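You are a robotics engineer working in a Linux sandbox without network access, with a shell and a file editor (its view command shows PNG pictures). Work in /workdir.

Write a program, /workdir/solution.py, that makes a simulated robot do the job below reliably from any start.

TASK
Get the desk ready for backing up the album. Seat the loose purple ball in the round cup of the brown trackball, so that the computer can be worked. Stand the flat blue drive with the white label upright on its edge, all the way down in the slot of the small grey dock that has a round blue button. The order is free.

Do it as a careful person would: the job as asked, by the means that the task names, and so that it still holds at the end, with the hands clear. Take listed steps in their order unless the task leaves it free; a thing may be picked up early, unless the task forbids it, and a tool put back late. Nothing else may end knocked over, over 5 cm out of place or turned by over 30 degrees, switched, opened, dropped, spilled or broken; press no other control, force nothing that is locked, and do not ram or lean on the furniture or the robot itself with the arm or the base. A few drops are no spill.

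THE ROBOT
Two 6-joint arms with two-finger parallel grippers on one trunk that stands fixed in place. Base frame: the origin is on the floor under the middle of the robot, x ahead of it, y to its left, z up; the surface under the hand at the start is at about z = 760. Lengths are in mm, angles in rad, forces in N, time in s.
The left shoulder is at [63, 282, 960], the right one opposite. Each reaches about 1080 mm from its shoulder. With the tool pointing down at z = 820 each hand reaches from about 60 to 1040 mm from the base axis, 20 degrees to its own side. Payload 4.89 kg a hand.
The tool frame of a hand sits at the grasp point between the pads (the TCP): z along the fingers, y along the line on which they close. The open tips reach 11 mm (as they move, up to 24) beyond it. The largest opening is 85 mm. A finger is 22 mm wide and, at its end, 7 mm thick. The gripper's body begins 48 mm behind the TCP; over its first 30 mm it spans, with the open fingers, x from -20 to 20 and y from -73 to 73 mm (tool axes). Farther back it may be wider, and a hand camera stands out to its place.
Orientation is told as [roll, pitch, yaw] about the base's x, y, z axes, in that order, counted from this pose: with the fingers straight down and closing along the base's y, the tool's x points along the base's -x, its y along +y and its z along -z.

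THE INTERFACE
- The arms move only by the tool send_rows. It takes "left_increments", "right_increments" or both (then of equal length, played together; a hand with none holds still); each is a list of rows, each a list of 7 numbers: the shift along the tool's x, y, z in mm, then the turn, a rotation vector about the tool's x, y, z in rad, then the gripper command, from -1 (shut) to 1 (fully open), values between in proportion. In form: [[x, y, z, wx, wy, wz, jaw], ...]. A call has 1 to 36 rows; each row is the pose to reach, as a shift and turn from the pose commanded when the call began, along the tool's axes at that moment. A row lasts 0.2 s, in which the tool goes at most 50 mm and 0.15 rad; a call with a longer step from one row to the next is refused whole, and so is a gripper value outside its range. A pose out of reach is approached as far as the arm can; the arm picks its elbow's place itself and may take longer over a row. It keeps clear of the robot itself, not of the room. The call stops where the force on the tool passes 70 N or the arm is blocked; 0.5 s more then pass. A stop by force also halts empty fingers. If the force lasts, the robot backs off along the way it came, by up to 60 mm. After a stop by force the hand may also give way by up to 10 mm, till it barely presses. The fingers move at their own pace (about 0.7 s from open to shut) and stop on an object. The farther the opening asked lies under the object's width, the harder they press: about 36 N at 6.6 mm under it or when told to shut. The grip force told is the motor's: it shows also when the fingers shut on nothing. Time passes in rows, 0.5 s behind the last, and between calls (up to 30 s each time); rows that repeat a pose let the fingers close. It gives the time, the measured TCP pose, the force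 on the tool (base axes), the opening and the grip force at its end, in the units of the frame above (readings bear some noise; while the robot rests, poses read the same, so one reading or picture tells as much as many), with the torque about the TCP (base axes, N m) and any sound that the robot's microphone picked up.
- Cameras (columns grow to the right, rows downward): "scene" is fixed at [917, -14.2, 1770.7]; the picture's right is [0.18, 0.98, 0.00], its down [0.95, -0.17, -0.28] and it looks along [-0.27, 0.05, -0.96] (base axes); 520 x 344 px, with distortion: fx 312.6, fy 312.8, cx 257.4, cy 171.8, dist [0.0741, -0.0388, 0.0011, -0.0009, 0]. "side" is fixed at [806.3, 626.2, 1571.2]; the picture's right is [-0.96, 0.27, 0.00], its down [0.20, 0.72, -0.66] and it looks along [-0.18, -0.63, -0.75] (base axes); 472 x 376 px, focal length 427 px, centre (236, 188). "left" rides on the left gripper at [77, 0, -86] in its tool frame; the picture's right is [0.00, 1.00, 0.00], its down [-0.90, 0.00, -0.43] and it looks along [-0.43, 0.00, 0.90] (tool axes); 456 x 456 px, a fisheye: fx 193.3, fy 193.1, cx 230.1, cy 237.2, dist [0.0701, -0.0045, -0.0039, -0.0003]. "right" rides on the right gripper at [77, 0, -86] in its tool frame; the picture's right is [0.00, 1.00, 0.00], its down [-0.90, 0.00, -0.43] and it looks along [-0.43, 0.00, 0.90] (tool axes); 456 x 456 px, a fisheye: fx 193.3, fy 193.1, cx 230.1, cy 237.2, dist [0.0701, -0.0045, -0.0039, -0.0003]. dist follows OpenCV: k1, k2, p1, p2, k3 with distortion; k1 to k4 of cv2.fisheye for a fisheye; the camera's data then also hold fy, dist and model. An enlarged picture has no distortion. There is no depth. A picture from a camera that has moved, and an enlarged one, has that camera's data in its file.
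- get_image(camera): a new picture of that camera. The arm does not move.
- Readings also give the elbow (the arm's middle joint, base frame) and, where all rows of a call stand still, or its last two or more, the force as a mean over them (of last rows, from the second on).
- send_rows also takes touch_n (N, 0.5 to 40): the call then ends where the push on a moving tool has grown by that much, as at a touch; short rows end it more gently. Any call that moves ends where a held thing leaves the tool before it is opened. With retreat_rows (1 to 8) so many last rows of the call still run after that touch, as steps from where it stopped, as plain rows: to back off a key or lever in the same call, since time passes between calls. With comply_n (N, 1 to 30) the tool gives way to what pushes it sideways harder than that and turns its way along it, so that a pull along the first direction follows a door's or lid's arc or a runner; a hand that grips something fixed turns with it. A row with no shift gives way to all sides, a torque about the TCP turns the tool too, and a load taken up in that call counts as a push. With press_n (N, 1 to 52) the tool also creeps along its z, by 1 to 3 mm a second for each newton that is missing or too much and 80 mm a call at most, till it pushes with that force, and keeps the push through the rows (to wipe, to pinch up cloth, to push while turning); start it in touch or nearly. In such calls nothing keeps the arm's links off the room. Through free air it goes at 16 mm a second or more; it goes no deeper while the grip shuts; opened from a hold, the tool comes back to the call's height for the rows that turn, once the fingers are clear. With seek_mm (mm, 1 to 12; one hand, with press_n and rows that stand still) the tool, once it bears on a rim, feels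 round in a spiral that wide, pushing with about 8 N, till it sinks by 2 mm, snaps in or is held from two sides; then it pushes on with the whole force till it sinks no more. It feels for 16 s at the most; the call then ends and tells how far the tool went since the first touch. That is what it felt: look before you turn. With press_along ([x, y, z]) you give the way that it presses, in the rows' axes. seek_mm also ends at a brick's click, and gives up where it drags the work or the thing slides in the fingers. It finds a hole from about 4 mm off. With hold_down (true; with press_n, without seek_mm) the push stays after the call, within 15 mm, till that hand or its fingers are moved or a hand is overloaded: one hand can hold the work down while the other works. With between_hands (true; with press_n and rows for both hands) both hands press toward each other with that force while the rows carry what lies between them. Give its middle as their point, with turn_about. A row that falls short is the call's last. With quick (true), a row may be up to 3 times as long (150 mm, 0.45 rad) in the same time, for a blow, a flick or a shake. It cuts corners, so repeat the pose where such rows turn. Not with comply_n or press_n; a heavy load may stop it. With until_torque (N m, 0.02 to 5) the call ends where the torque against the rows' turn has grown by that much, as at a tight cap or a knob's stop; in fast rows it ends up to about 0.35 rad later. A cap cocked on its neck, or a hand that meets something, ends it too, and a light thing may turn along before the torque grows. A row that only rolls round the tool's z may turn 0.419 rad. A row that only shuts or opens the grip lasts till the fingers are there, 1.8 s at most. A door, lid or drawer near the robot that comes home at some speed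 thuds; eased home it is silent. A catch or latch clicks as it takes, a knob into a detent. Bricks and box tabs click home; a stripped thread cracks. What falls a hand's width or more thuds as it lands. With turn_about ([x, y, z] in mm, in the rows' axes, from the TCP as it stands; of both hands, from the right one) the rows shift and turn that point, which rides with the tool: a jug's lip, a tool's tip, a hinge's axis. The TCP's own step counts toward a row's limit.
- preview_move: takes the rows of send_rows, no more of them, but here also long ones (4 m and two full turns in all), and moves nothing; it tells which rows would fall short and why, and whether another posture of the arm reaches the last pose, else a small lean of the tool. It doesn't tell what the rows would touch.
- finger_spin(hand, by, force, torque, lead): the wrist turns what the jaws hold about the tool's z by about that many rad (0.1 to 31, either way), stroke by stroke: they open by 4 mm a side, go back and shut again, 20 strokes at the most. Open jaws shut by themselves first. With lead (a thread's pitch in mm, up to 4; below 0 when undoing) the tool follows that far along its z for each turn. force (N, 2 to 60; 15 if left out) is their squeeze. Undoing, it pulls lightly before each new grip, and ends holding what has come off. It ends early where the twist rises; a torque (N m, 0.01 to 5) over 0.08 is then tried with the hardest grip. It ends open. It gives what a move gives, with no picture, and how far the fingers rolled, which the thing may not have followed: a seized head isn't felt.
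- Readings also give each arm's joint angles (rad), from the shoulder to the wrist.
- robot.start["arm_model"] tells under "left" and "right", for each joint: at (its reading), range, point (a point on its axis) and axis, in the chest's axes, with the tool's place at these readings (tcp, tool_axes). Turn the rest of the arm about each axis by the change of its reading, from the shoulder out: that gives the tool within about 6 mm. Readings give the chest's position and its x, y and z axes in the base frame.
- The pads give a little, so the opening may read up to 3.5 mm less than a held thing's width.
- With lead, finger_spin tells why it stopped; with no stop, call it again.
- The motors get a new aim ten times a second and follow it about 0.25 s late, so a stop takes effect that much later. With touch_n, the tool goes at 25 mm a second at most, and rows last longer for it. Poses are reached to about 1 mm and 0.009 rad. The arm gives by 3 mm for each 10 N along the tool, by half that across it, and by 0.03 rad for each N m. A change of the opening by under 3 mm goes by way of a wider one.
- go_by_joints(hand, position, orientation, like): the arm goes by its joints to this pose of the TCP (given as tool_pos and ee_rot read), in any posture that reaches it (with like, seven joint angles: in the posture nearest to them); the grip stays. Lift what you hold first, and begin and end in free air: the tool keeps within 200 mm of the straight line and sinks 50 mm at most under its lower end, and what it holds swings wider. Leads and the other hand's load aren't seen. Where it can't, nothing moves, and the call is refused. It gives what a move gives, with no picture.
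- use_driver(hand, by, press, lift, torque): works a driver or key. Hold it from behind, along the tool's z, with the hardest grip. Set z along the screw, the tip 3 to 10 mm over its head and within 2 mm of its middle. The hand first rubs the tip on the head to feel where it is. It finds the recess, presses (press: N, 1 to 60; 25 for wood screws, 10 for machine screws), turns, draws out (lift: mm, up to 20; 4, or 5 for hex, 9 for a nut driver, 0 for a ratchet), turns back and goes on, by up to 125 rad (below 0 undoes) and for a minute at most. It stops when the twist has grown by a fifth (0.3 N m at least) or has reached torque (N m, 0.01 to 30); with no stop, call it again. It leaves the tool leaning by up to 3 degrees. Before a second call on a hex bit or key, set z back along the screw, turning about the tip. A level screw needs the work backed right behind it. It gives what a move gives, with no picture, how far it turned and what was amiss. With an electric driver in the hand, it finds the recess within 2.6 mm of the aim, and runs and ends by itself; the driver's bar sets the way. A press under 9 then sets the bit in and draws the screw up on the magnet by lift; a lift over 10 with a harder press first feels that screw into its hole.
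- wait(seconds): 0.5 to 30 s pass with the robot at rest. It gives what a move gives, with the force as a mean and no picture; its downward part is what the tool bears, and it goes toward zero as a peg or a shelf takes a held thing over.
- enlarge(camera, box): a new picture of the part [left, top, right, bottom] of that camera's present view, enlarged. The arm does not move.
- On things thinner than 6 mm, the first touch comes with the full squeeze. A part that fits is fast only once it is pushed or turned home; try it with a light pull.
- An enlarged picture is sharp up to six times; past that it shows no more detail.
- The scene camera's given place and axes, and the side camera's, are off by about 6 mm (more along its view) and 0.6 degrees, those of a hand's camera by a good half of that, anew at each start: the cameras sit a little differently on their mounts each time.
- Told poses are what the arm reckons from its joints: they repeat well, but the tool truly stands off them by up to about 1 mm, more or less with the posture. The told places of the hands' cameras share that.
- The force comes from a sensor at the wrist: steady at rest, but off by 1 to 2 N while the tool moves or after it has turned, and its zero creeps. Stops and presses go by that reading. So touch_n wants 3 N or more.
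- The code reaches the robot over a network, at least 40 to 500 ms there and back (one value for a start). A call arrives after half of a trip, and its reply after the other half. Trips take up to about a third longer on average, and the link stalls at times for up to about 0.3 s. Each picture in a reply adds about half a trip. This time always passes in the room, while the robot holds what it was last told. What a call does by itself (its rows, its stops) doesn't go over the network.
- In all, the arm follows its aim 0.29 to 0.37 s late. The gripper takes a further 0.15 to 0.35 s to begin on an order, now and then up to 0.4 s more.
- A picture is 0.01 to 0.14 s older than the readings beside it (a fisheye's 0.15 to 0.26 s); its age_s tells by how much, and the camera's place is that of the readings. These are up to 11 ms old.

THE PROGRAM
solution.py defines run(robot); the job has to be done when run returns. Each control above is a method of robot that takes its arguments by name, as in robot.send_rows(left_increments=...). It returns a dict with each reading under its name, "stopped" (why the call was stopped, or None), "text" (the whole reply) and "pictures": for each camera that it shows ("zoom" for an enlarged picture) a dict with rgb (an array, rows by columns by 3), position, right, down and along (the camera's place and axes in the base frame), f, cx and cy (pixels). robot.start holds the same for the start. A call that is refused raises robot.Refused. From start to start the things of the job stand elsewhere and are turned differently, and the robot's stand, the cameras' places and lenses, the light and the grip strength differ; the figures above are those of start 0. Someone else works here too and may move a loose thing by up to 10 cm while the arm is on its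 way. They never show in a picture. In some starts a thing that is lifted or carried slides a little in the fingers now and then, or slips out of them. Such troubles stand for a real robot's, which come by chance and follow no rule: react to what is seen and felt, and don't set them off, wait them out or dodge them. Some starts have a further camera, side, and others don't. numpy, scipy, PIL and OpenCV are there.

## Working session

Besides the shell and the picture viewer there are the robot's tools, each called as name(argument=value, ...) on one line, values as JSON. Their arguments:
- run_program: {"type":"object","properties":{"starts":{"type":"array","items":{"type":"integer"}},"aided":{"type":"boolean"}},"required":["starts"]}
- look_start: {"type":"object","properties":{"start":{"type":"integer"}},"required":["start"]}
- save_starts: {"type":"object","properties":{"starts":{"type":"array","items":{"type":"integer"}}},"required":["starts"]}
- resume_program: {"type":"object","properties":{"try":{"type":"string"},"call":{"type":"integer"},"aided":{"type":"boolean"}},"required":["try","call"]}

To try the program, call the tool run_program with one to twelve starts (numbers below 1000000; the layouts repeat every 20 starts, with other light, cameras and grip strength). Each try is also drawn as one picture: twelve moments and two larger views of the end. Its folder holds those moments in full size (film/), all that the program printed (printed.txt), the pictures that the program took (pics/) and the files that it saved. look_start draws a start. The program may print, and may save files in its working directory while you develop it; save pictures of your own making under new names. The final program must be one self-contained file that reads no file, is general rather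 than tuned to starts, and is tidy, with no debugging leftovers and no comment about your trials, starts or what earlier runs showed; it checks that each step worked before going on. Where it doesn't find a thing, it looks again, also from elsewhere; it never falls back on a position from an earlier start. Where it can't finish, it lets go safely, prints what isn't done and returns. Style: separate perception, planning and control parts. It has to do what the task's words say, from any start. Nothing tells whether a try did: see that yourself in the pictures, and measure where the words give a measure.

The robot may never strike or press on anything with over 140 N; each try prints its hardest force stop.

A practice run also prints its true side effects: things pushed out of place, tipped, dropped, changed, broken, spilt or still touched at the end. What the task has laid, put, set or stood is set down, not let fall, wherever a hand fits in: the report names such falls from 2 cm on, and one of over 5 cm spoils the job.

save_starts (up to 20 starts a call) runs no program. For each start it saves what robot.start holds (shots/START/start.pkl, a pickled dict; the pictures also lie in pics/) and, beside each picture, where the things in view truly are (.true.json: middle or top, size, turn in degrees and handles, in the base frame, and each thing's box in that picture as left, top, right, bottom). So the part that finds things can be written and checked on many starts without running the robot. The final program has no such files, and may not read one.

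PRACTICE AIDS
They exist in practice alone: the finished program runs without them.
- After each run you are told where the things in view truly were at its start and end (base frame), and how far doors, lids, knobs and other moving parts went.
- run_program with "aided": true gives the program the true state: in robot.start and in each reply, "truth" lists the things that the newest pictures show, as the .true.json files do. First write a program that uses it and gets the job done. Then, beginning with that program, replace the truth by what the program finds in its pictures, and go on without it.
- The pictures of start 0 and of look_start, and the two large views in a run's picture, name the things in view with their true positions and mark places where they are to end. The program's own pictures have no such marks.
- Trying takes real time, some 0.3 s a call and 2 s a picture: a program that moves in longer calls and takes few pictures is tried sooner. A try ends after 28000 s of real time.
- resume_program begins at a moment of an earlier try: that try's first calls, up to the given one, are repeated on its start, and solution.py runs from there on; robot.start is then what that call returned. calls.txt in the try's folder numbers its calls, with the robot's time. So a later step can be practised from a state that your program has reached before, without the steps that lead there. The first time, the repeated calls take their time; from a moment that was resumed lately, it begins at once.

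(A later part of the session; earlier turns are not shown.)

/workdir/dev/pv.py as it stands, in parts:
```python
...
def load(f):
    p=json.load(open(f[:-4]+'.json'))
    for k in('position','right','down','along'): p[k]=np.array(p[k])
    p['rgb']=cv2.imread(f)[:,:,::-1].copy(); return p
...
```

View /workdir/dev/t.png

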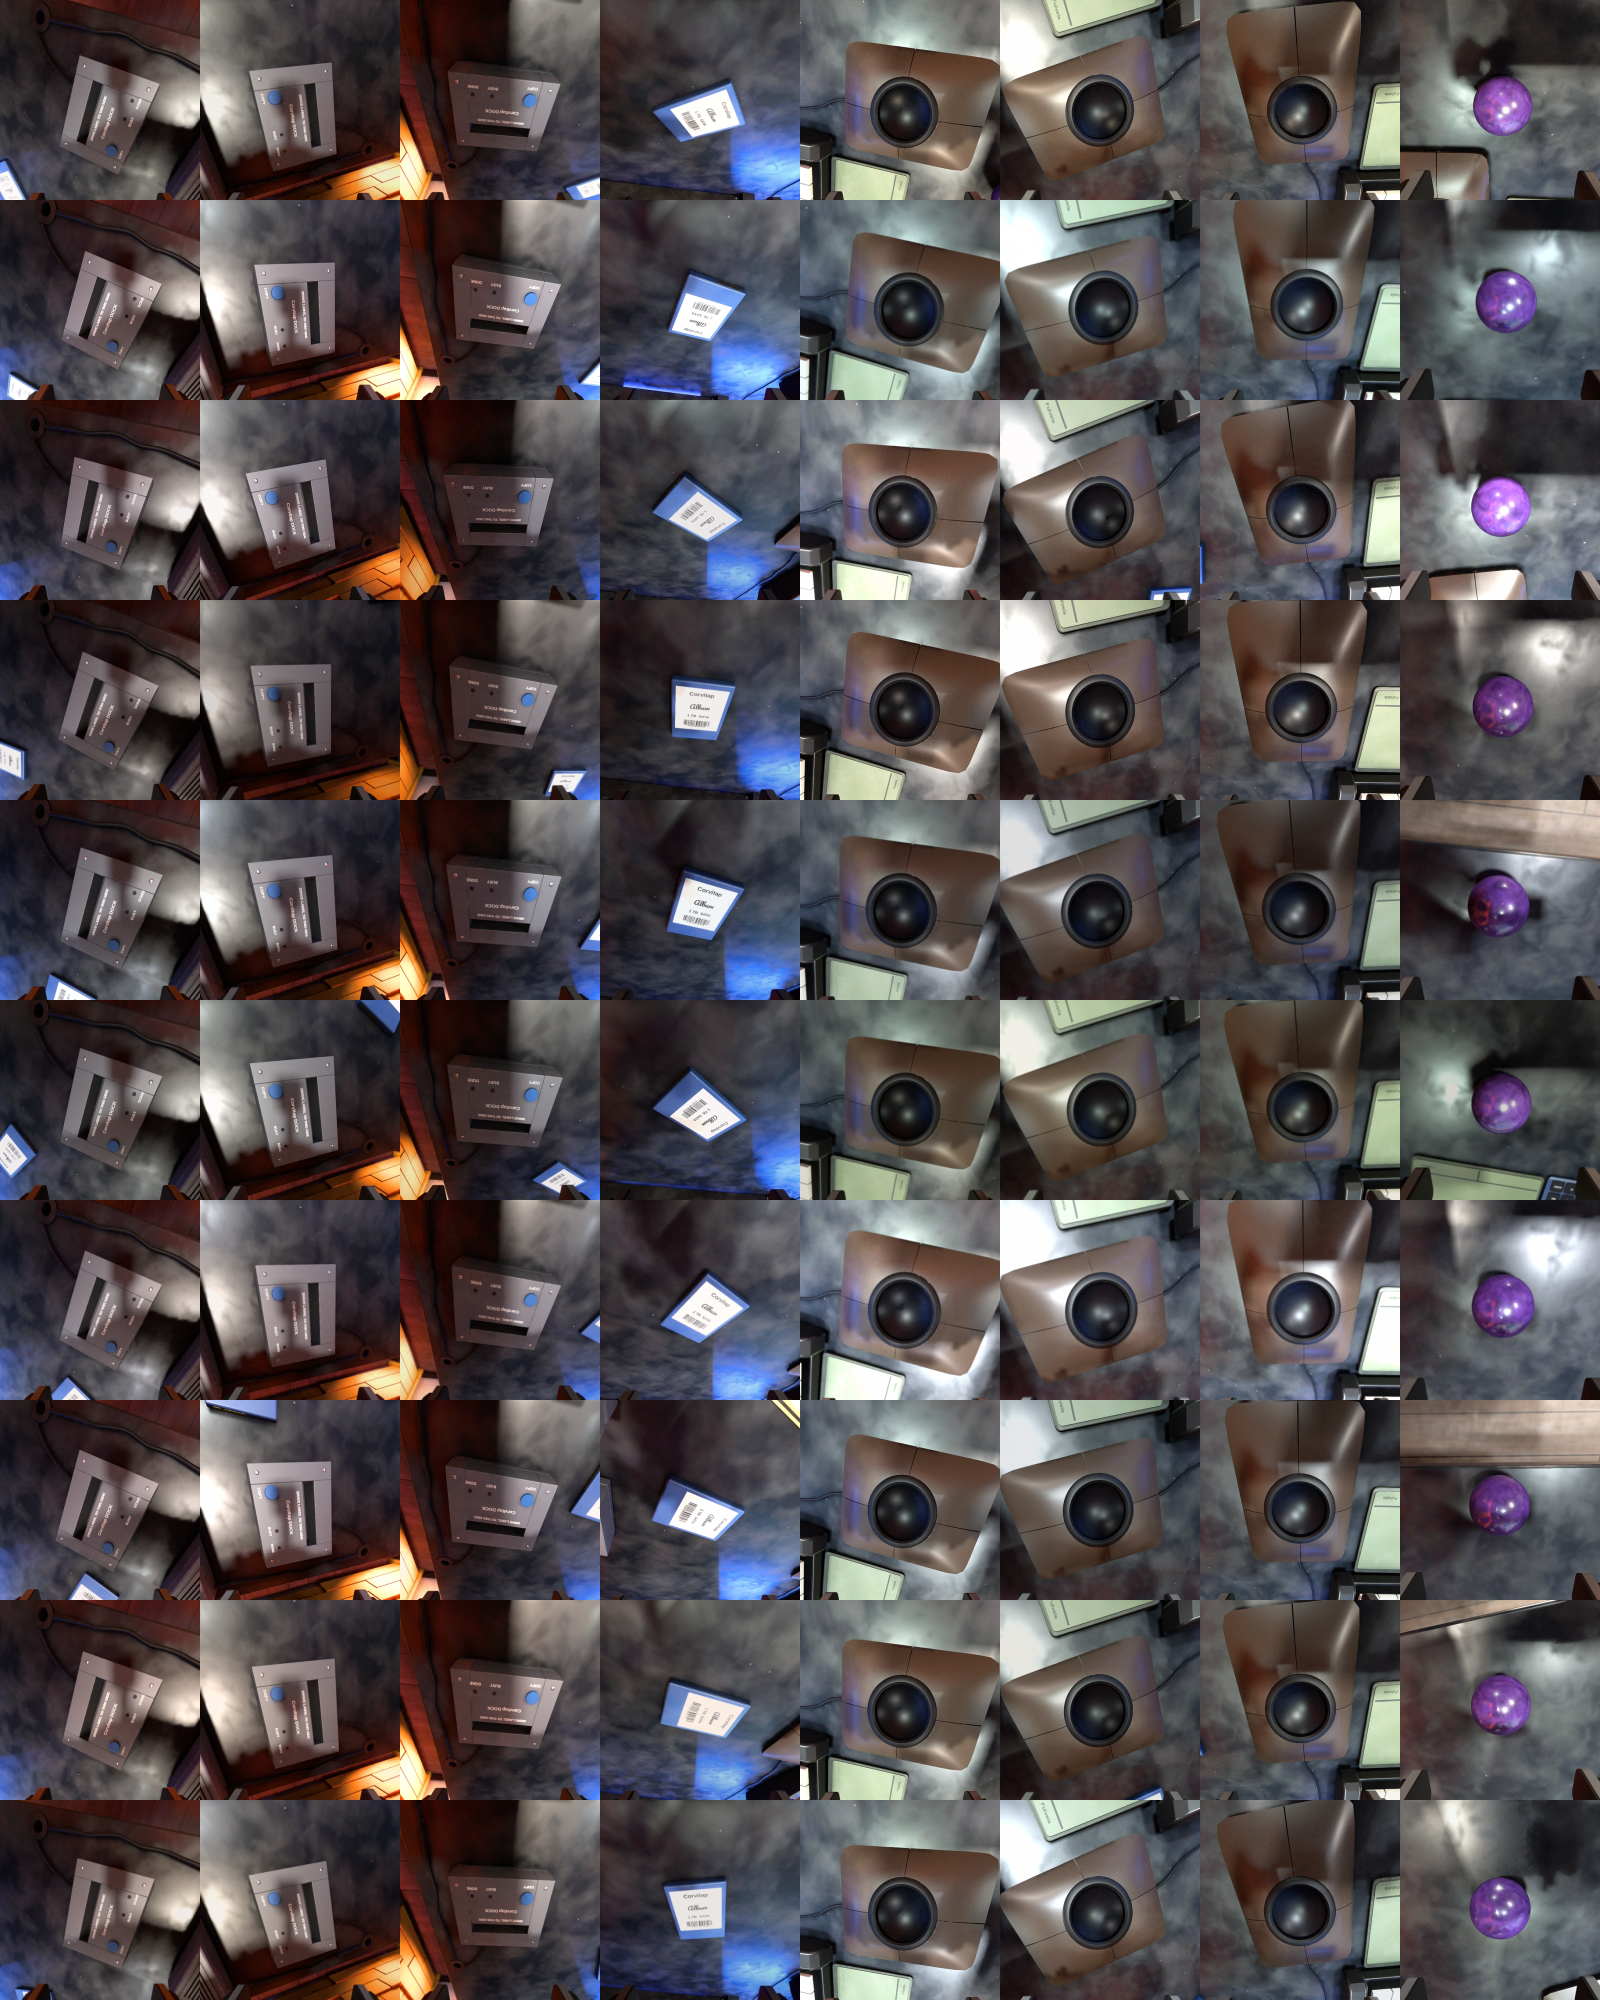

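View /workdir/dev/t2.png

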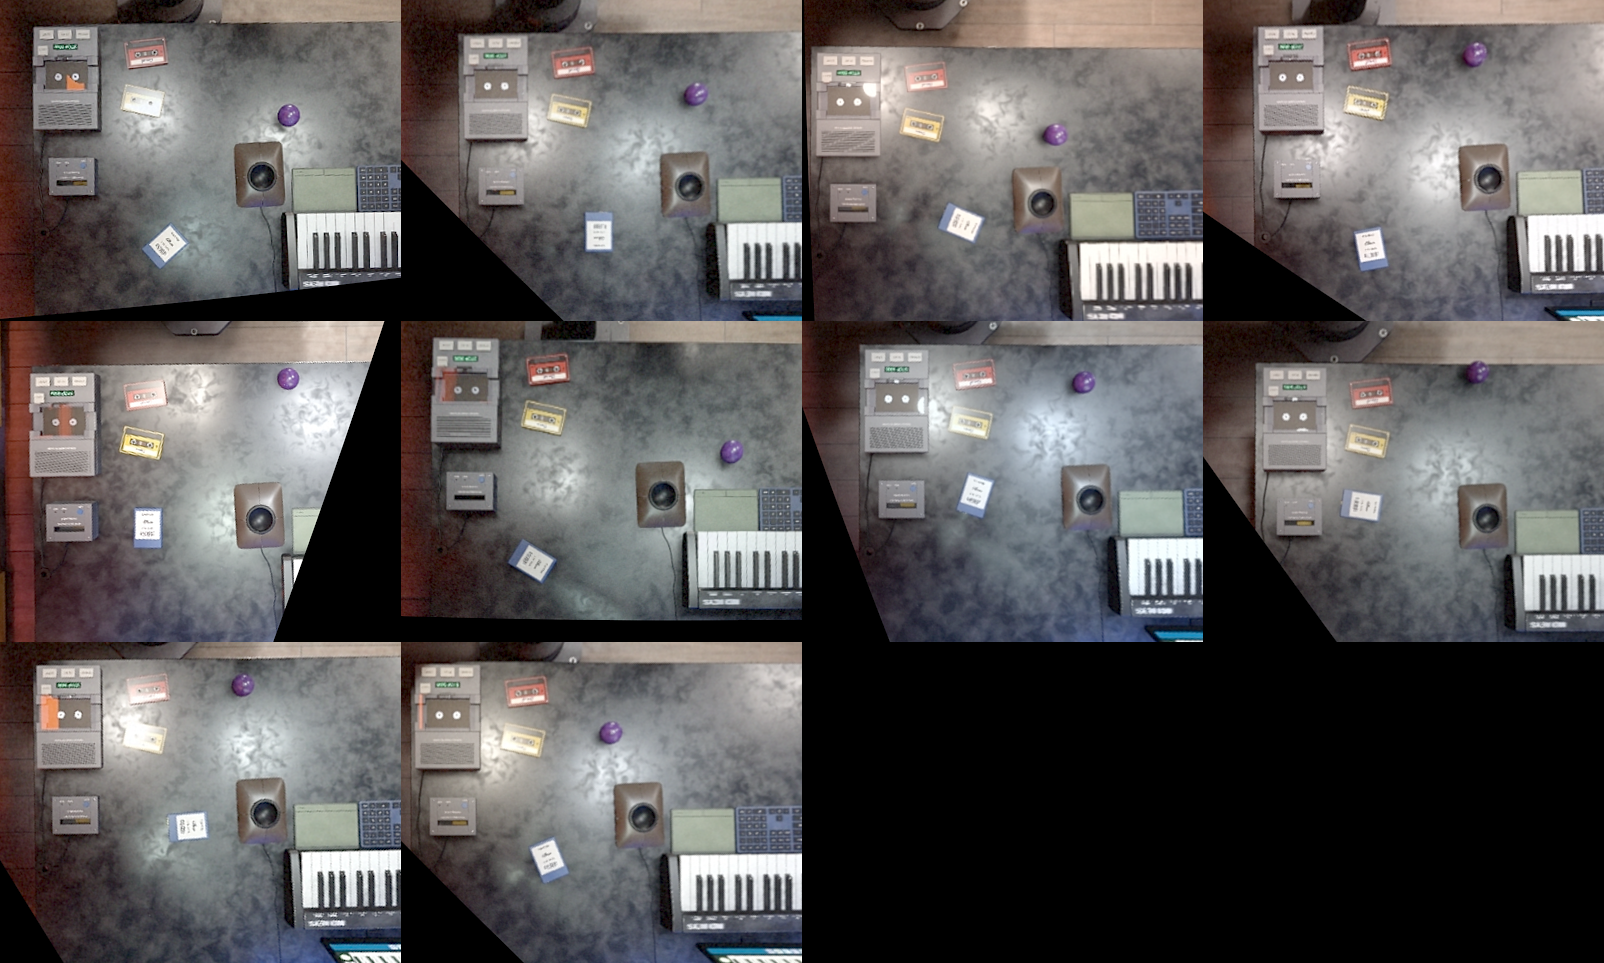

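View /workdir/dev/t3.png

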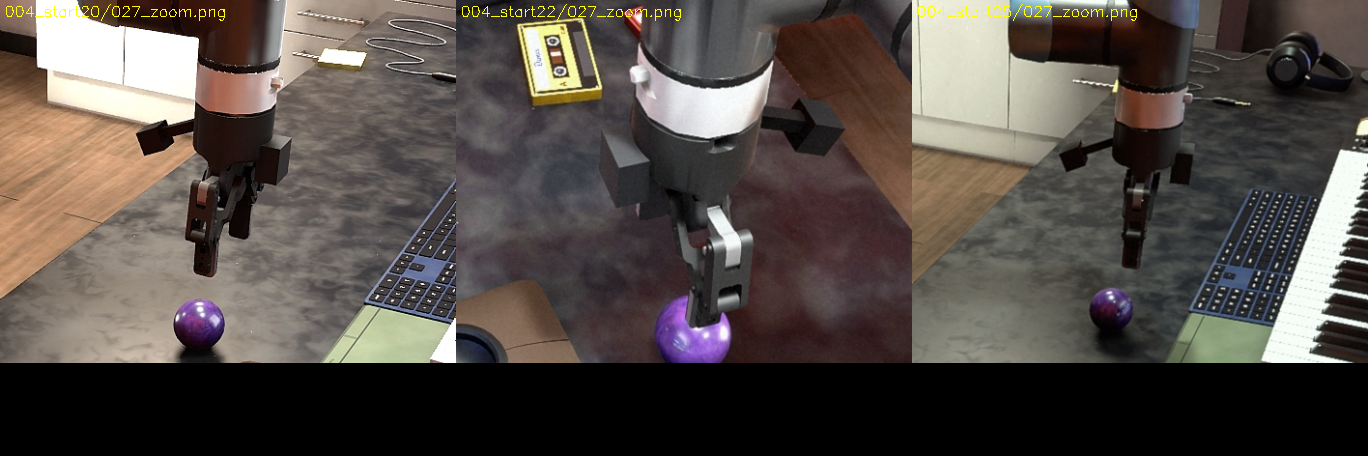

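```bash
cd /workdir; mkdir -p src; cat > src/a_head.py <<'E'
"""Seat the ball in the trackball's cup and stand the drive in the dock's slot.

Parts: geometry, perception (pictures to poses), planning (poses to paths), control (paths
to robot calls) and the job, which strings them together. Lengths in mm, angles in rad.
"""
from collections import namedtuple
from itertools import product

import cv2
import numpy as np
from scipy.optimize import least_squares
from scipy.spatial.transform import Rotation

# Sizes of the things. The drive's frame: x to its plug, z out of its label, origin in its
# middle. The dock's: x to the side that the label must face, origin in the slot's mouth.
DESK_Z = 760.0
BALL_RADIUS = 27.5
CUP_RIM, CUP_FLOOR = 31.0, 8.0
DRIVE_LENGTH, DRIVE_WIDTH, DRIVE_THICKNESS = 100.0, 70.0, 9.5
DOCK_HEIGHT, SLOT_DEPTH = 46.0, 33.0

# ======================================================================================
# Geometry
# ======================================================================================

X, Y, UP = np.eye(3)
TOOL_DOWN = np.diag([-1.0, 1.0, -1.0])


def unit(v):
    return v / np.linalg.norm(v, axis=-1, keepdims=True)


def turned(rotation_vector):
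    return Rotation.from_rotvec(rotation_vector).as_matrix()


def bearing(v):
    return float(np.arctan2(v[1], v[0]))


def level_distance(a, b):
    return float(np.hypot(a[0] - b[0], a[1] - b[1]))


class Pose:
    """A place p and axes R (columns); a @ b chains two poses."""

    def __init__(self, p=(0, 0, 0), R=np.eye(3)):
        self.p, self.R = np.array(p, float), np.array(R, float)

    @staticmethod
    def level(x, y, z, yaw=0.0):
        return Pose((x, y, z), turned(UP * yaw))

    def __matmul__(self, other):
        return Pose(self.R @ other.p + self.p, self.R @ other.R)

    def __call__(self, points):
        return np.asarray(points, float) @ self.R.T + self.p

    def inverse(self):
        return Pose(-self.R.T @ self.p, self.R.T)

    def shifted(self, shift):
        return Pose(self.p + shift, self.R)

    def nudged(self, step):
        """Shifted by step[:3] and turned by step[3:], both in the pose's own axes."""
        return self @ Pose(step[:3], turned(step[3:]))

    def step_to(self, other):
        local = self.inverse() @ other
        return np.r_[local.p, Rotation.from_matrix(local.R).as_rotvec()]

    def gap_to(self, other):
        """Distance and angle to another pose."""
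        step = self.step_to(other)
        return float(np.linalg.norm(step[:3])), float(np.linalg.norm(step[3:]))

    @property
    def yaw(self):
        return bearing(self.R[:, 0])


E
cat > src/b_see.py <<'E'
# ======================================================================================
# Perception
# ======================================================================================

def camera_pose(picture):
    axes = np.stack([picture["right"], picture["down"], picture["along"]], 1)
    return Pose(picture["position"], Rotation.from_matrix(axes).as_matrix())


def to_pixels(picture, local):
    """Pixels of points given in the camera's own frame; NaN for those out of its field."""
    x, y, z = np.moveaxis(local, -1, 0)
    k = picture.get("dist")
    if picture.get("model") == "fisheye":
        r = np.hypot(x, y) + 1e-9
        t = np.arctan2(r, z)
        scale = t * np.polyval([k[3], k[2], k[1], k[0], 1], t * t) / r
        a, b, seen = x * scale, y * scale, t < 1.08
    else:
        a, b = x / np.maximum(z, 1), y / np.maximum(z, 1)
        r2 = a * a + b * b
        seen = (z > 1) & (r2 < (9.0 if k is None else 1.7))
        if k is not None:
            scale = np.polyval([k[4], k[1], k[0], 1], r2)
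            a, b = (a * scale + 2 * k[2] * a * b + k[3] * (r2 + 2 * a * a),
                    b * scale + 2 * k[3] * a * b + k[2] * (r2 + 2 * b * b))
    pixels = np.stack([picture["cx"] + picture["f"] * a,
                       picture["cy"] + picture.get("fy", picture["f"]) * b], -1)
    return np.where(seen[..., None], pixels, np.nan)


class View:
    """One picture with its camera's pose, corrected by the known error of the mount."""

    def __init__(self, picture, mount_error=np.zeros(6)):
        self.picture = picture
        self.told = camera_pose(picture)
        self.camera = self.told.nudged(mount_error)
        self.rgb = cv2.GaussianBlur(np.asarray(picture["rgb"], np.float32), (0, 0), 0.7)

    def project(self, points, camera=None):
        return to_pixels(self.picture, (camera or self.camera).inverse()(points))

    def sample(self, pixels):
        """Colours at a 2-D array of pixels, and which of them lie in the picture."""
        pixels = np.nan_to_num(pixels, nan=-9.0).astype(np.float32)
        height, width = self.rgb.shape[:2]
        inside = ((pixels >= 0) & (pixels <= [width - 1, height - 1])).all(-1)
        return cv2.remap(self.rgb, pixels, None, cv2.INTER_LINEAR,
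                         borderMode=cv2.BORDER_REPLICATE), inside

    def rectify(self, plane, half, cell):
        """The picture laid on a plane's xy: rows go along its x, columns along its y."""
        x, y = plane_grid(half, cell)
        return self.sample(self.project(plane(np.stack([x, y, 0 * x], -1))))


def plane_grid(half, cell):
    n = int(half / cell)
    return np.mgrid[-n:n + 1, -n:n + 1] * float(cell)


def cue(rgb, name):
    """A measure of brightness or hue that depends little on how strong the light is."""
    r, g, b = np.moveaxis(np.log(rgb + 10), -1, 0)
    return {"light": lambda: (r + g + b) / 3, "blue": lambda: b - r,
            "brown": lambda: r - b, "purple": lambda: (r + b) / 2 - g - 0.3 * np.abs(b - r)}[name]()


class Box(namedtuple("Box", "x0 x1 y0 y1")):
    def covers(self, x, y):
        return (x > self.x0) & (x < self.x1) & (y > self.y0) & (y < self.y1)

    def border(self):
        """Points along the border, and the outward direction at each."""
        xs = np.linspace(self.x0 + 2, self.x1 - 2, int((self.x1 - self.x0) / 2.5))
        ys = np.linspace(self.y0 + 2, self.y1 - 2, int((self.y1 - self.y0) / 2.5))
        rows = [(x, y, 0, 0, s, 0) for y, s in ((self.y0, -1), (self.y1, 1)) for x in xs]
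        rows += [(x, y, 0, s, 0, 0) for x, s in ((self.x0, -1), (self.x1, 1)) for y in ys]
        return np.hsplit(np.array(rows, float), 2)


class Disc(namedtuple("Disc", "x y radius")):
    def covers(self, x, y):
        return np.hypot(x - self.x, y - self.y) < self.radius

    def border(self):
        angles = np.linspace(0, 2 * np.pi, int(self.radius * 3), endpoint=False)
        outward = np.stack([np.cos(angles), np.sin(angles), 0 * angles], 1)
        return outward * self.radius + [self.x, self.y, 0], outward


# A Pattern tells how a cue varies over an area, as a sum of (shape, amount); a picture that
# varies by less than `faint` there counts less. An Edge is a shape's border, with the cue that
# falls (sign -1) or rises (+1) outward across it; with no cue, any change of colour will do.
# A Model has both, in a plane that lies `face` above the thing's origin.
Pattern = namedtuple("Pattern", "cue area paint faint")
Edge = namedtuple("Edge", "shape cue sign")
Model = namedtuple("Model", "name radius rest face period patterns edges is_sphere")

LABEL, CASE = Box(-44, 28, -30.8, 30.8), Box(-50, 50, -35, 35)
SLOT, DOCK_TOP, BUTTON = Box(-7, 7, -37, 37), Box(-29, 61, -55, 55), Disc(42.5, -28, 7)
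BALL_DISC, CUP_HOLE, CUP_RING = Disc(0, 0, BALL_RADIUS), Disc(0, 0, 30), Disc(0, 0, 37.3)

DRIVE = Model("drive", 70, DRIVE_THICKNESS / 2, DRIVE_THICKNESS / 2, 2 * np.pi,
              [Pattern("light", CASE, [(LABEL, 1), (Box(8, 19, -18, 18), -0.3)], 0.08),
               Pattern("blue", Box(-56, 56, -41, 41), [(CASE, 1), (LABEL, -1)], 0.05)],
              [Edge(LABEL, "light", -1)], False)
DOCK = Model("dock", 82, DOCK_HEIGHT, 0, 2 * np.pi,
             [Pattern("light", Box(-25, 57, -50, 50),
                      [(SLOT, -1), (Box(11.5, 15, -27, 27), 0.5), (Box(23.5, 27, -19, 19), 0.4),
                       (BUTTON, 0.2)], 0.04),
              Pattern("blue", Box(10, 57, -50, 50), [(BUTTON, 1)], 0.02)],
             [Edge(SLOT, "light", 1), Edge(DOCK_TOP, None, 0)], False)
CUP = Model("cup", 56, CUP_RIM, 0, 0,
            [Pattern("light", Disc(0, 0, 52), [(CUP_HOLE, -0.6), (CUP_RING, -0.4)], 0.1),
             Pattern("brown", Disc(0, 0, 52), [(CUP_RING, -1)], 0.05)],
            [Edge(CUP_RING, None, 0)], False)
BALL = Model("ball", 42, BALL_RADIUS, 0, 0,
             [Pattern("purple", Disc(0, 0, 40), [(BALL_DISC, 1)], 0.12)],
             [Edge(BALL_DISC, "purple", -1)], True)


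def pattern_scores(image, pattern, radius, cell, yaw):
    """Normalised correlation of a rectified cue with the pattern, turned by yaw."""
    x, y = plane_grid(radius, cell)
    area, paint = 0.0, 0.0
    for dx, dy in product(np.array([-1, 0, 1]) * cell / 3, repeat=2):
        u = np.cos(yaw) * (x + dx) + np.sin(yaw) * (y + dy)
        v = np.cos(yaw) * (y + dy) - np.sin(yaw) * (x + dx)
        area = area + pattern.area.covers(u, v)
        paint = paint + sum(amount * shape.covers(u, v) for shape, amount in pattern.paint)
    weight = area / area.sum()
    paint = paint - (weight * paint).sum()
    paint = paint / np.sqrt((weight * paint ** 2).sum())
    match, mean, square = (cv2.filter2D(a, -1, b.astype(np.float32)) for a, b in
                           ((image, weight * paint), (image, weight), (image ** 2, weight)))
    return match / np.sqrt(np.maximum(square - mean ** 2, 0) + pattern.faint ** 2)


def detect(view, model, around, half, cell, turn_by=np.pi, count=1):
    """The best (score, pose) of a model that lies in the plane of `around`, near that pose."""
    rgb, inside = view.rectify(around.nudged([0, 0, model.face, 0, 0, 0]), half + model.radius, cell)
    cues = [cue(rgb, pattern.cue) for pattern in model.patterns]
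    turn_by = min(turn_by, model.period / 2)
    yaws = np.linspace(-turn_by, turn_by, 2 * int(np.ceil(turn_by / (0.06 * cell))) + 1)
    scores = np.array([np.mean([pattern_scores(image, pattern, model.radius, cell, yaw)
                                for image, pattern in zip(cues, model.patterns)], 0) for yaw in yaws])
    x, y = plane_grid(half + model.radius, cell)
    core = np.ones((int(model.radius / cell),) * 2, np.uint8)
    allowed = (cv2.erode(inside.astype(np.uint8), core) > 0) & (np.maximum(abs(x), abs(y)) <= half)
    best = np.where(allowed, scores.max(0), -1)
    found = []
    for _ in range(count):
        at = np.unravel_index(best.argmax(), best.shape)
        yaw = yaws[scores[:, at[0], at[1]].argmax()]
        found.append((float(best[at]), around @ Pose.level(x[at], y[at], 0, yaw)))
        best[np.hypot(x - x[at], y - y[at]) < model.radius] = -1
    return found


def outline(model, edge, pose, camera):
    """An edge's points and outward directions in the base frame, as a camera sees it."""
    points, outward = edge.shape.border()
    if model.is_sphere:
        sight = camera.p - pose.p
        sine = edge.shape.radius / np.linalg.norm(sight)
        across = unit(np.cross(sight, camera.R[:, 0]))
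        axes = np.stack([np.cross(across, unit(sight)), across, unit(sight)], 1)
        pose, points = Pose(pose.p + sight * sine ** 2, axes), points * np.sqrt(1 - sine ** 2)
    return pose(points + UP * model.face), outward @ pose.R.T


def trace_edge(view, camera, edge, points, outward, reach):
    """Looks across an edge at each point: the pixel found, the way across (per mm), a weight."""
    along = np.cross(outward, np.cross(outward[0], outward[len(outward) // 2 + len(outward) // 4]))
    offsets = np.arange(-reach - 0.3, reach + 0.31, 0.1)
    rgb, inside = 0.0, True
    for side in np.linspace(-1, 1, 5):
        strip = (points + side * unit(along))[:, None] + offsets[:, None] * outward[:, None]
        colours, seen = view.sample(view.project(strip, camera))
        rgb, inside = rgb + colours / 5, inside & seen.all(1)
    brightness = rgb.mean(-1)
    values = (rgb if edge.cue is None else brightness[..., None] if edge.cue == "light"
              else cue(rgb, edge.cue)[..., None])
    slope = values[:, 6:] - values[:, :-6]
    slope = np.linalg.norm(slope, axis=-1) if edge.cue is None else edge.sign * slope[..., 0]
    if edge.cue in (None, "light"):
        slope = slope / (brightness.mean(1, keepdims=True) + 10)
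    offsets = offsets[3:-3]
    peak = (slope * (1 - 0.3 * (offsets / reach) ** 2)).argmax(1)
    strength = slope[np.arange(len(peak)), peak]
    near = np.abs(offsets - offsets[peak][:, None]) < 0.55
    mass = np.maximum(slope - 0.7 * strength[:, None], 0) * near + 1e-9
    found = points + outward * ((mass * offsets).sum(1) / mass.sum(1))[:, None]
    pixels = view.project(found, camera)
    tangent = unit(view.project(found + unit(along), camera) - pixels)
    across = tangent[:, ::-1] * [1, -1]
    across /= picture_scale(view, points)
    weight = np.clip(strength / 0.08, 0, 1) * inside * (peak > 0) * (peak < len(offsets) - 1)
    return np.nan_to_num(pixels), np.nan_to_num(across), weight


def picture_scale(view, points):
    """Pixels to the mm at these points."""
    return view.picture["f"] / np.linalg.norm(points.mean(0) - view.camera.p)


Fit = namedtuple("Fit", "pose mount_error support")


def fit_edges(views, model, pose, play, mount_error=None):
    """Refines a pose till the model's edges lie on those in the views.

    `play` is the uncertainty of each of the pose's six freedoms. Given a mount_error, that is
    fitted too, with a small error of the arm for each view. The support is the share of the
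    edge points that agree, in the worst view.
    """
    spread = np.array(play, float)
    if mount_error is not None:
        spread = np.r_[spread, [3.0] * 3, [0.005] * 3, ([0.3] * 3 + [0.001] * 3) * len(views)]
    free = spread > 0

    def unpack(x):
        full = np.zeros(len(spread))
        full[free] = x * spread[free]
        if mount_error is None:
            return pose.nudged(full), None, [view.camera for view in views]
        mount = mount_error + full[6:12]
        return pose.nudged(full[:6]), mount, [view.told.nudged(mount + wobble) for view, wobble
                                              in zip(views, full[12:].reshape(-1, 6))]

    def each_edge(x):
        placed, _, cameras = unpack(x)
        return [(view, camera, edge, *outline(model, edge, placed, camera))
                for view, camera in zip(views, cameras) for edge in model.edges]

    def misses(x, traces):
        return np.concatenate([np.nan_to_num(((view.project(points, camera) - pixels) * across).sum(1))
                               for (view, camera, _, points, _), (pixels, across, _)
                               in zip(each_edge(x), traces)])

    x = np.zeros(free.sum())
    for reach in (3.0, 2.0, 1.2, 1.2):
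        traces = [trace_edge(*edge, reach) for edge in each_edge(x)]
        trust = np.concatenate([trace[2] for trace in traces])
        for width in (reach, reach / 2, reach / 4):
            weight = trust / (1 + (misses(x, traces) / width) ** 2) / 0.4
            x = least_squares(lambda v: np.r_[weight * misses(v, traces), v], x,
                              method="lm", max_nfev=3 * len(x)).x
    agree = (np.abs(misses(x, traces)) < 0.6) & (trust > 0.3)
    return Fit(*unpack(x)[:2], float(agree.reshape(len(views), -1).mean(1).min()))


E
cat > dev/load.py <<'E'
import glob,pickle,json,time,sys
exec(''.join(open(f).read() for f in sorted(glob.glob('/workdir/src/[a-d]_*.py'))))
np.set_printoptions(precision=2,suppress=True,linewidth=200)
def true_poses(things):
    T={t['name']:t for t in things}; o={}
    if 'backup drive' in T: t=T['backup drive']; o['drive']=Pose.level(*t['centre'][:2],764.75,np.radians(t['yaw']-90))
    if 'drive dock bay' in T: o['dock']=Pose.level(*T['drive dock bay']['top'][:2],806,np.pi)
    if 'trackball cup' in T: o['cup']=Pose.level(*T['trackball cup']['top'][:2],791)
    if 'trackball ball' in T: o['ball']=Pose.level(*T['trackball ball']['centre'][:2],787.5)
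    return o
def dyaw(a,b): return np.degrees((a.yaw-b.yaw+np.pi)%(2*np.pi)-np.pi)
def loadpic(f):
    p=json.load(open(f[:-4]+'.json'))
    for k in('position','right','down','along'): p[k]=np.array(p[k])
    p['rgb']=cv2.imread(f)[:,:,::-1].copy(); return p
E
cat > dev/t_coarse.py <<'E'
exec(open('/workdir/dev/load.py').read())
cases=[]
for f in sorted(glob.glob('runs/004_*/data.pkl')):
    d=pickle.load(open(f,'rb')); cases.append((f.split('/')[1],d['scene'],true_poses(d['start']['truth'])))
for f in sorted(glob.glob('shots/*/start.pkl'),key=lambda f:int(f.split('/')[1])):
    d=pickle.load(open(f,'rb')); th=[t for g in glob.glob(f[:-9]+'pics/*.true.json') for t in json.load(open(g))['things']]
    cases.append((f.split('/')[1],d['pictures']['scene'],true_poses(th)))
for name,pic,T in cases:
    v=View(pic); line=f'{name:12s}'; t0=time.time()
    for m in(DRIVE,DOCK,CUP,BALL):
        r=detect(v,m,Pose.level(780,80,760+m.rest),480,3,count=3)
        good=[i for i,(s,p) in enumerate(r) if level_distance(p.p,T[m.name].p)<30]
        if good:
            i=good[0]; s,p=r[i]; other=max(x[0] for j,x in enumerate(r) if j!=i)
            line+=f" | {m.name} {'' if i==0 else '!!'}{s:.2f}/{other:.2f} d{level_distance(p.p,T[m.name].p):3.0f}"+(f" y{dyaw(p,T[m.name]):4.0f}" if m.period else '')
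        else: line+=f' | {m.name} MISS {r[0][0]:.2f}'
    print(line,f'{time.time()-t0:.1f}s')
E
python3 dev/t_coarse.py
```

```text
004_start20  | drive 0.83/0.59 d  4 y  -2 | dock 0.86/0.52 d  3 y   0 | cup 0.73/0.63 d  4 | ball 0.79/0.27 d  8 3.5s
004_start21  | drive 0.79/0.61 d 28 y   0 | dock 0.79/0.46 d 26 y   0 | cup 0.71/0.48 d 25 | ball 0.74/0.37 d 24 3.3s
004_start22  | drive 0.83/0.63 d 17 y   2 | dock 0.87/0.52 d 15 y   0 | cup 0.69/0.52 d 20 | ball 0.78/0.40 d 21 3.2s
004_start23  | drive 0.83/0.59 d  9 y   0 | dock 0.78/0.45 d  9 y   0 | cup 0.72/0.45 d  8 | ball 0.74/0.33 d  9 3.4s
004_start24  | drive 0.83/0.60 d  2 y   2 | dock 0.89/0.46 d  4 y   0 | cup 0.74/0.58 d  6 | ball 0.80/0.40 d 11 3.9s
004_start25  | drive 0.81/0.59 d  9 y   1 | dock 0.85/0.53 d  9 y   0 | cup 0.74/0.58 d  4 | ball 0.79/0.29 d  3 3.3s
004_start26  | drive 0.82/0.62 d  9 y  -2 | dock 0.81/0.48 d  9 y   0 | cup 0.74/0.49 d  6 | ball 0.78/0.41 d  8 3.4s
004_start27  | drive 0.79/0.62 d  2 y  -2 | dock 0.79/0.44 d  2 y   0 | cup 0.73/0.47 d  6 | ball 0.78/0.38 d  5 3.6s
004_start28  | drive 0.78/0.64 d 16 y   5 | dock 0.84/0.50 d 12 y   0 | cup 0.72/0.48 d 17 | ball 0.78/0.38 d 16 3.6s
004_start29  | drive 0.83/0.64 d 10 y  -2 | dock 0.82/0.45 d 10 y   0 | cup 0.73/0.57 d 12 | ball 0.78/0.38 d 10 3.5s
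0            | drive 0.84/0.61 d 11 y  -2 | dock MISS 0.45 | cup 0.72/0.57 d 14 | ball 0.79/0.37 d 12 3.5s
1            | drive 0.83/0.64 d 10 y   0 | dock 0.86/0.50 d 14 y   0 | cup 0.74/0.53 d  9 | ball 0.77/0.32 d 14 3.4s
2            | drive 0.86/0.62 d 14 y   2 | dock 0.89/0.51 d 14 y   0 | cup 0.75/0.44 d 14 | ball 0.79/0.34 d 14 3.3s
3            | drive 0.86/0.65 d  6 y   0 | dock 0.81/0.51 d  6 y   0 | cup 0.75/0.50 d 12 | ball 0.76/0.42 d 14 3.7s
4            | drive 0.77/0.59 d  8 y   2 | dock 0.76/0.45 d  7 y   0 | cup 0.74/0.42 d  8 | ball 0.76/0.42 d 12 3.7s
5            | drive 0.83/0.62 d  5 y   1 | dock 0.87/0.48 d  3 y   0 | cup 0.75/0.65 d  5 | ball 0.79/0.38 d  5 3.5s
6            | drive 0.81/0.63 d 12 y  -2 | dock 0.84/0.52 d  9 y   0 | cup 0.71/0.61 d 16 | ball 0.79/0.38 d 12 3.9s
7            | drive 0.83/0.61 d 16 y  -2 | dock 0.88/0.55 d 18 y   0 | cup 0.70/0.52 d 15 | ball 0.78/0.37 d 13 3.5s
8            | drive 0.80/0.62 d  5 y   5 | dock 0.86/0.48 d  6 y   0 | cup 0.76/0.46 d  4 | ball 0.77/0.38 d  6 3.5s
9            | drive 0.81/0.61 d 17 y  -2 | dock 0.64/0.48 d 16 y   0 | cup 0.72/0.49 d 17 | ball 0.79/0.26 d 15 4.1s
10           | drive 0.80/0.62 d 10 y  -6 | dock 0.85/0.50 d  8 y   0 | cup 0.67/0.49 d 13 | ball 0.77/0.40 d 12 4.9s
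11           | drive 0.81/0.62 d  6 y   1 | dock 0.77/0.42 d  5 y   0 | cup 0.73/0.48 d  6 | ball 0.72/0.37 d  6 3.7s
12           | drive 0.77/0.58 d  5 y   0 | dock 0.48/0.47 d  4 y   0 | cup 0.75/0.50 d  7 | ball 0.79/0.24 d  4 4.2s
13           | drive 0.78/0.64 d 14 y   1 | dock 0.79/0.42 d 13 y   0 | cup 0.72/0.49 d 18 | ball 0.68/0.38 d 20 4.7s
14           | drive 0.78/0.62 d  9 y   2 | dock 0.85/0.56 d  6 y   0 | cup 0.66/0.47 d  8 | ball 0.71/0.43 d  4 5.1s
15           | drive 0.74/0.64 d 11 y   3 | dock 0.90/0.49 d  9 y   0 | cup 0.74/0.44 d 14 | ball 0.77/0.39 d 14 4.4s
16           | drive 0.80/0.60 d  8 y   2 | dock 0.87/0.50 d  9 y   0 | cup 0.74/0.63 d 12 | ball 0.80/0.37 d 13 3.6s
17           | drive 0.80/0.60 d  6 y  -4 | dock 0.77/0.44 d  6 y   0 | cup 0.68/0.50 d  4 | ball 0.73/0.36 d  1 4.1s
18           | drive 0.80/0.62 d  9 y  -3 | dock 0.81/0.56 d  6 y   0 | cup 0.71/0.51 d 12 | ball 0.71/0.45 d 14 3.9s
19           | drive 0.81/0.64 d 11 y  -5 | dock 0.85/0.51 d 11 y   0 | cup 0.75/0.66 d  9 | ball 0.81/0.37 d  8 3.7s
```

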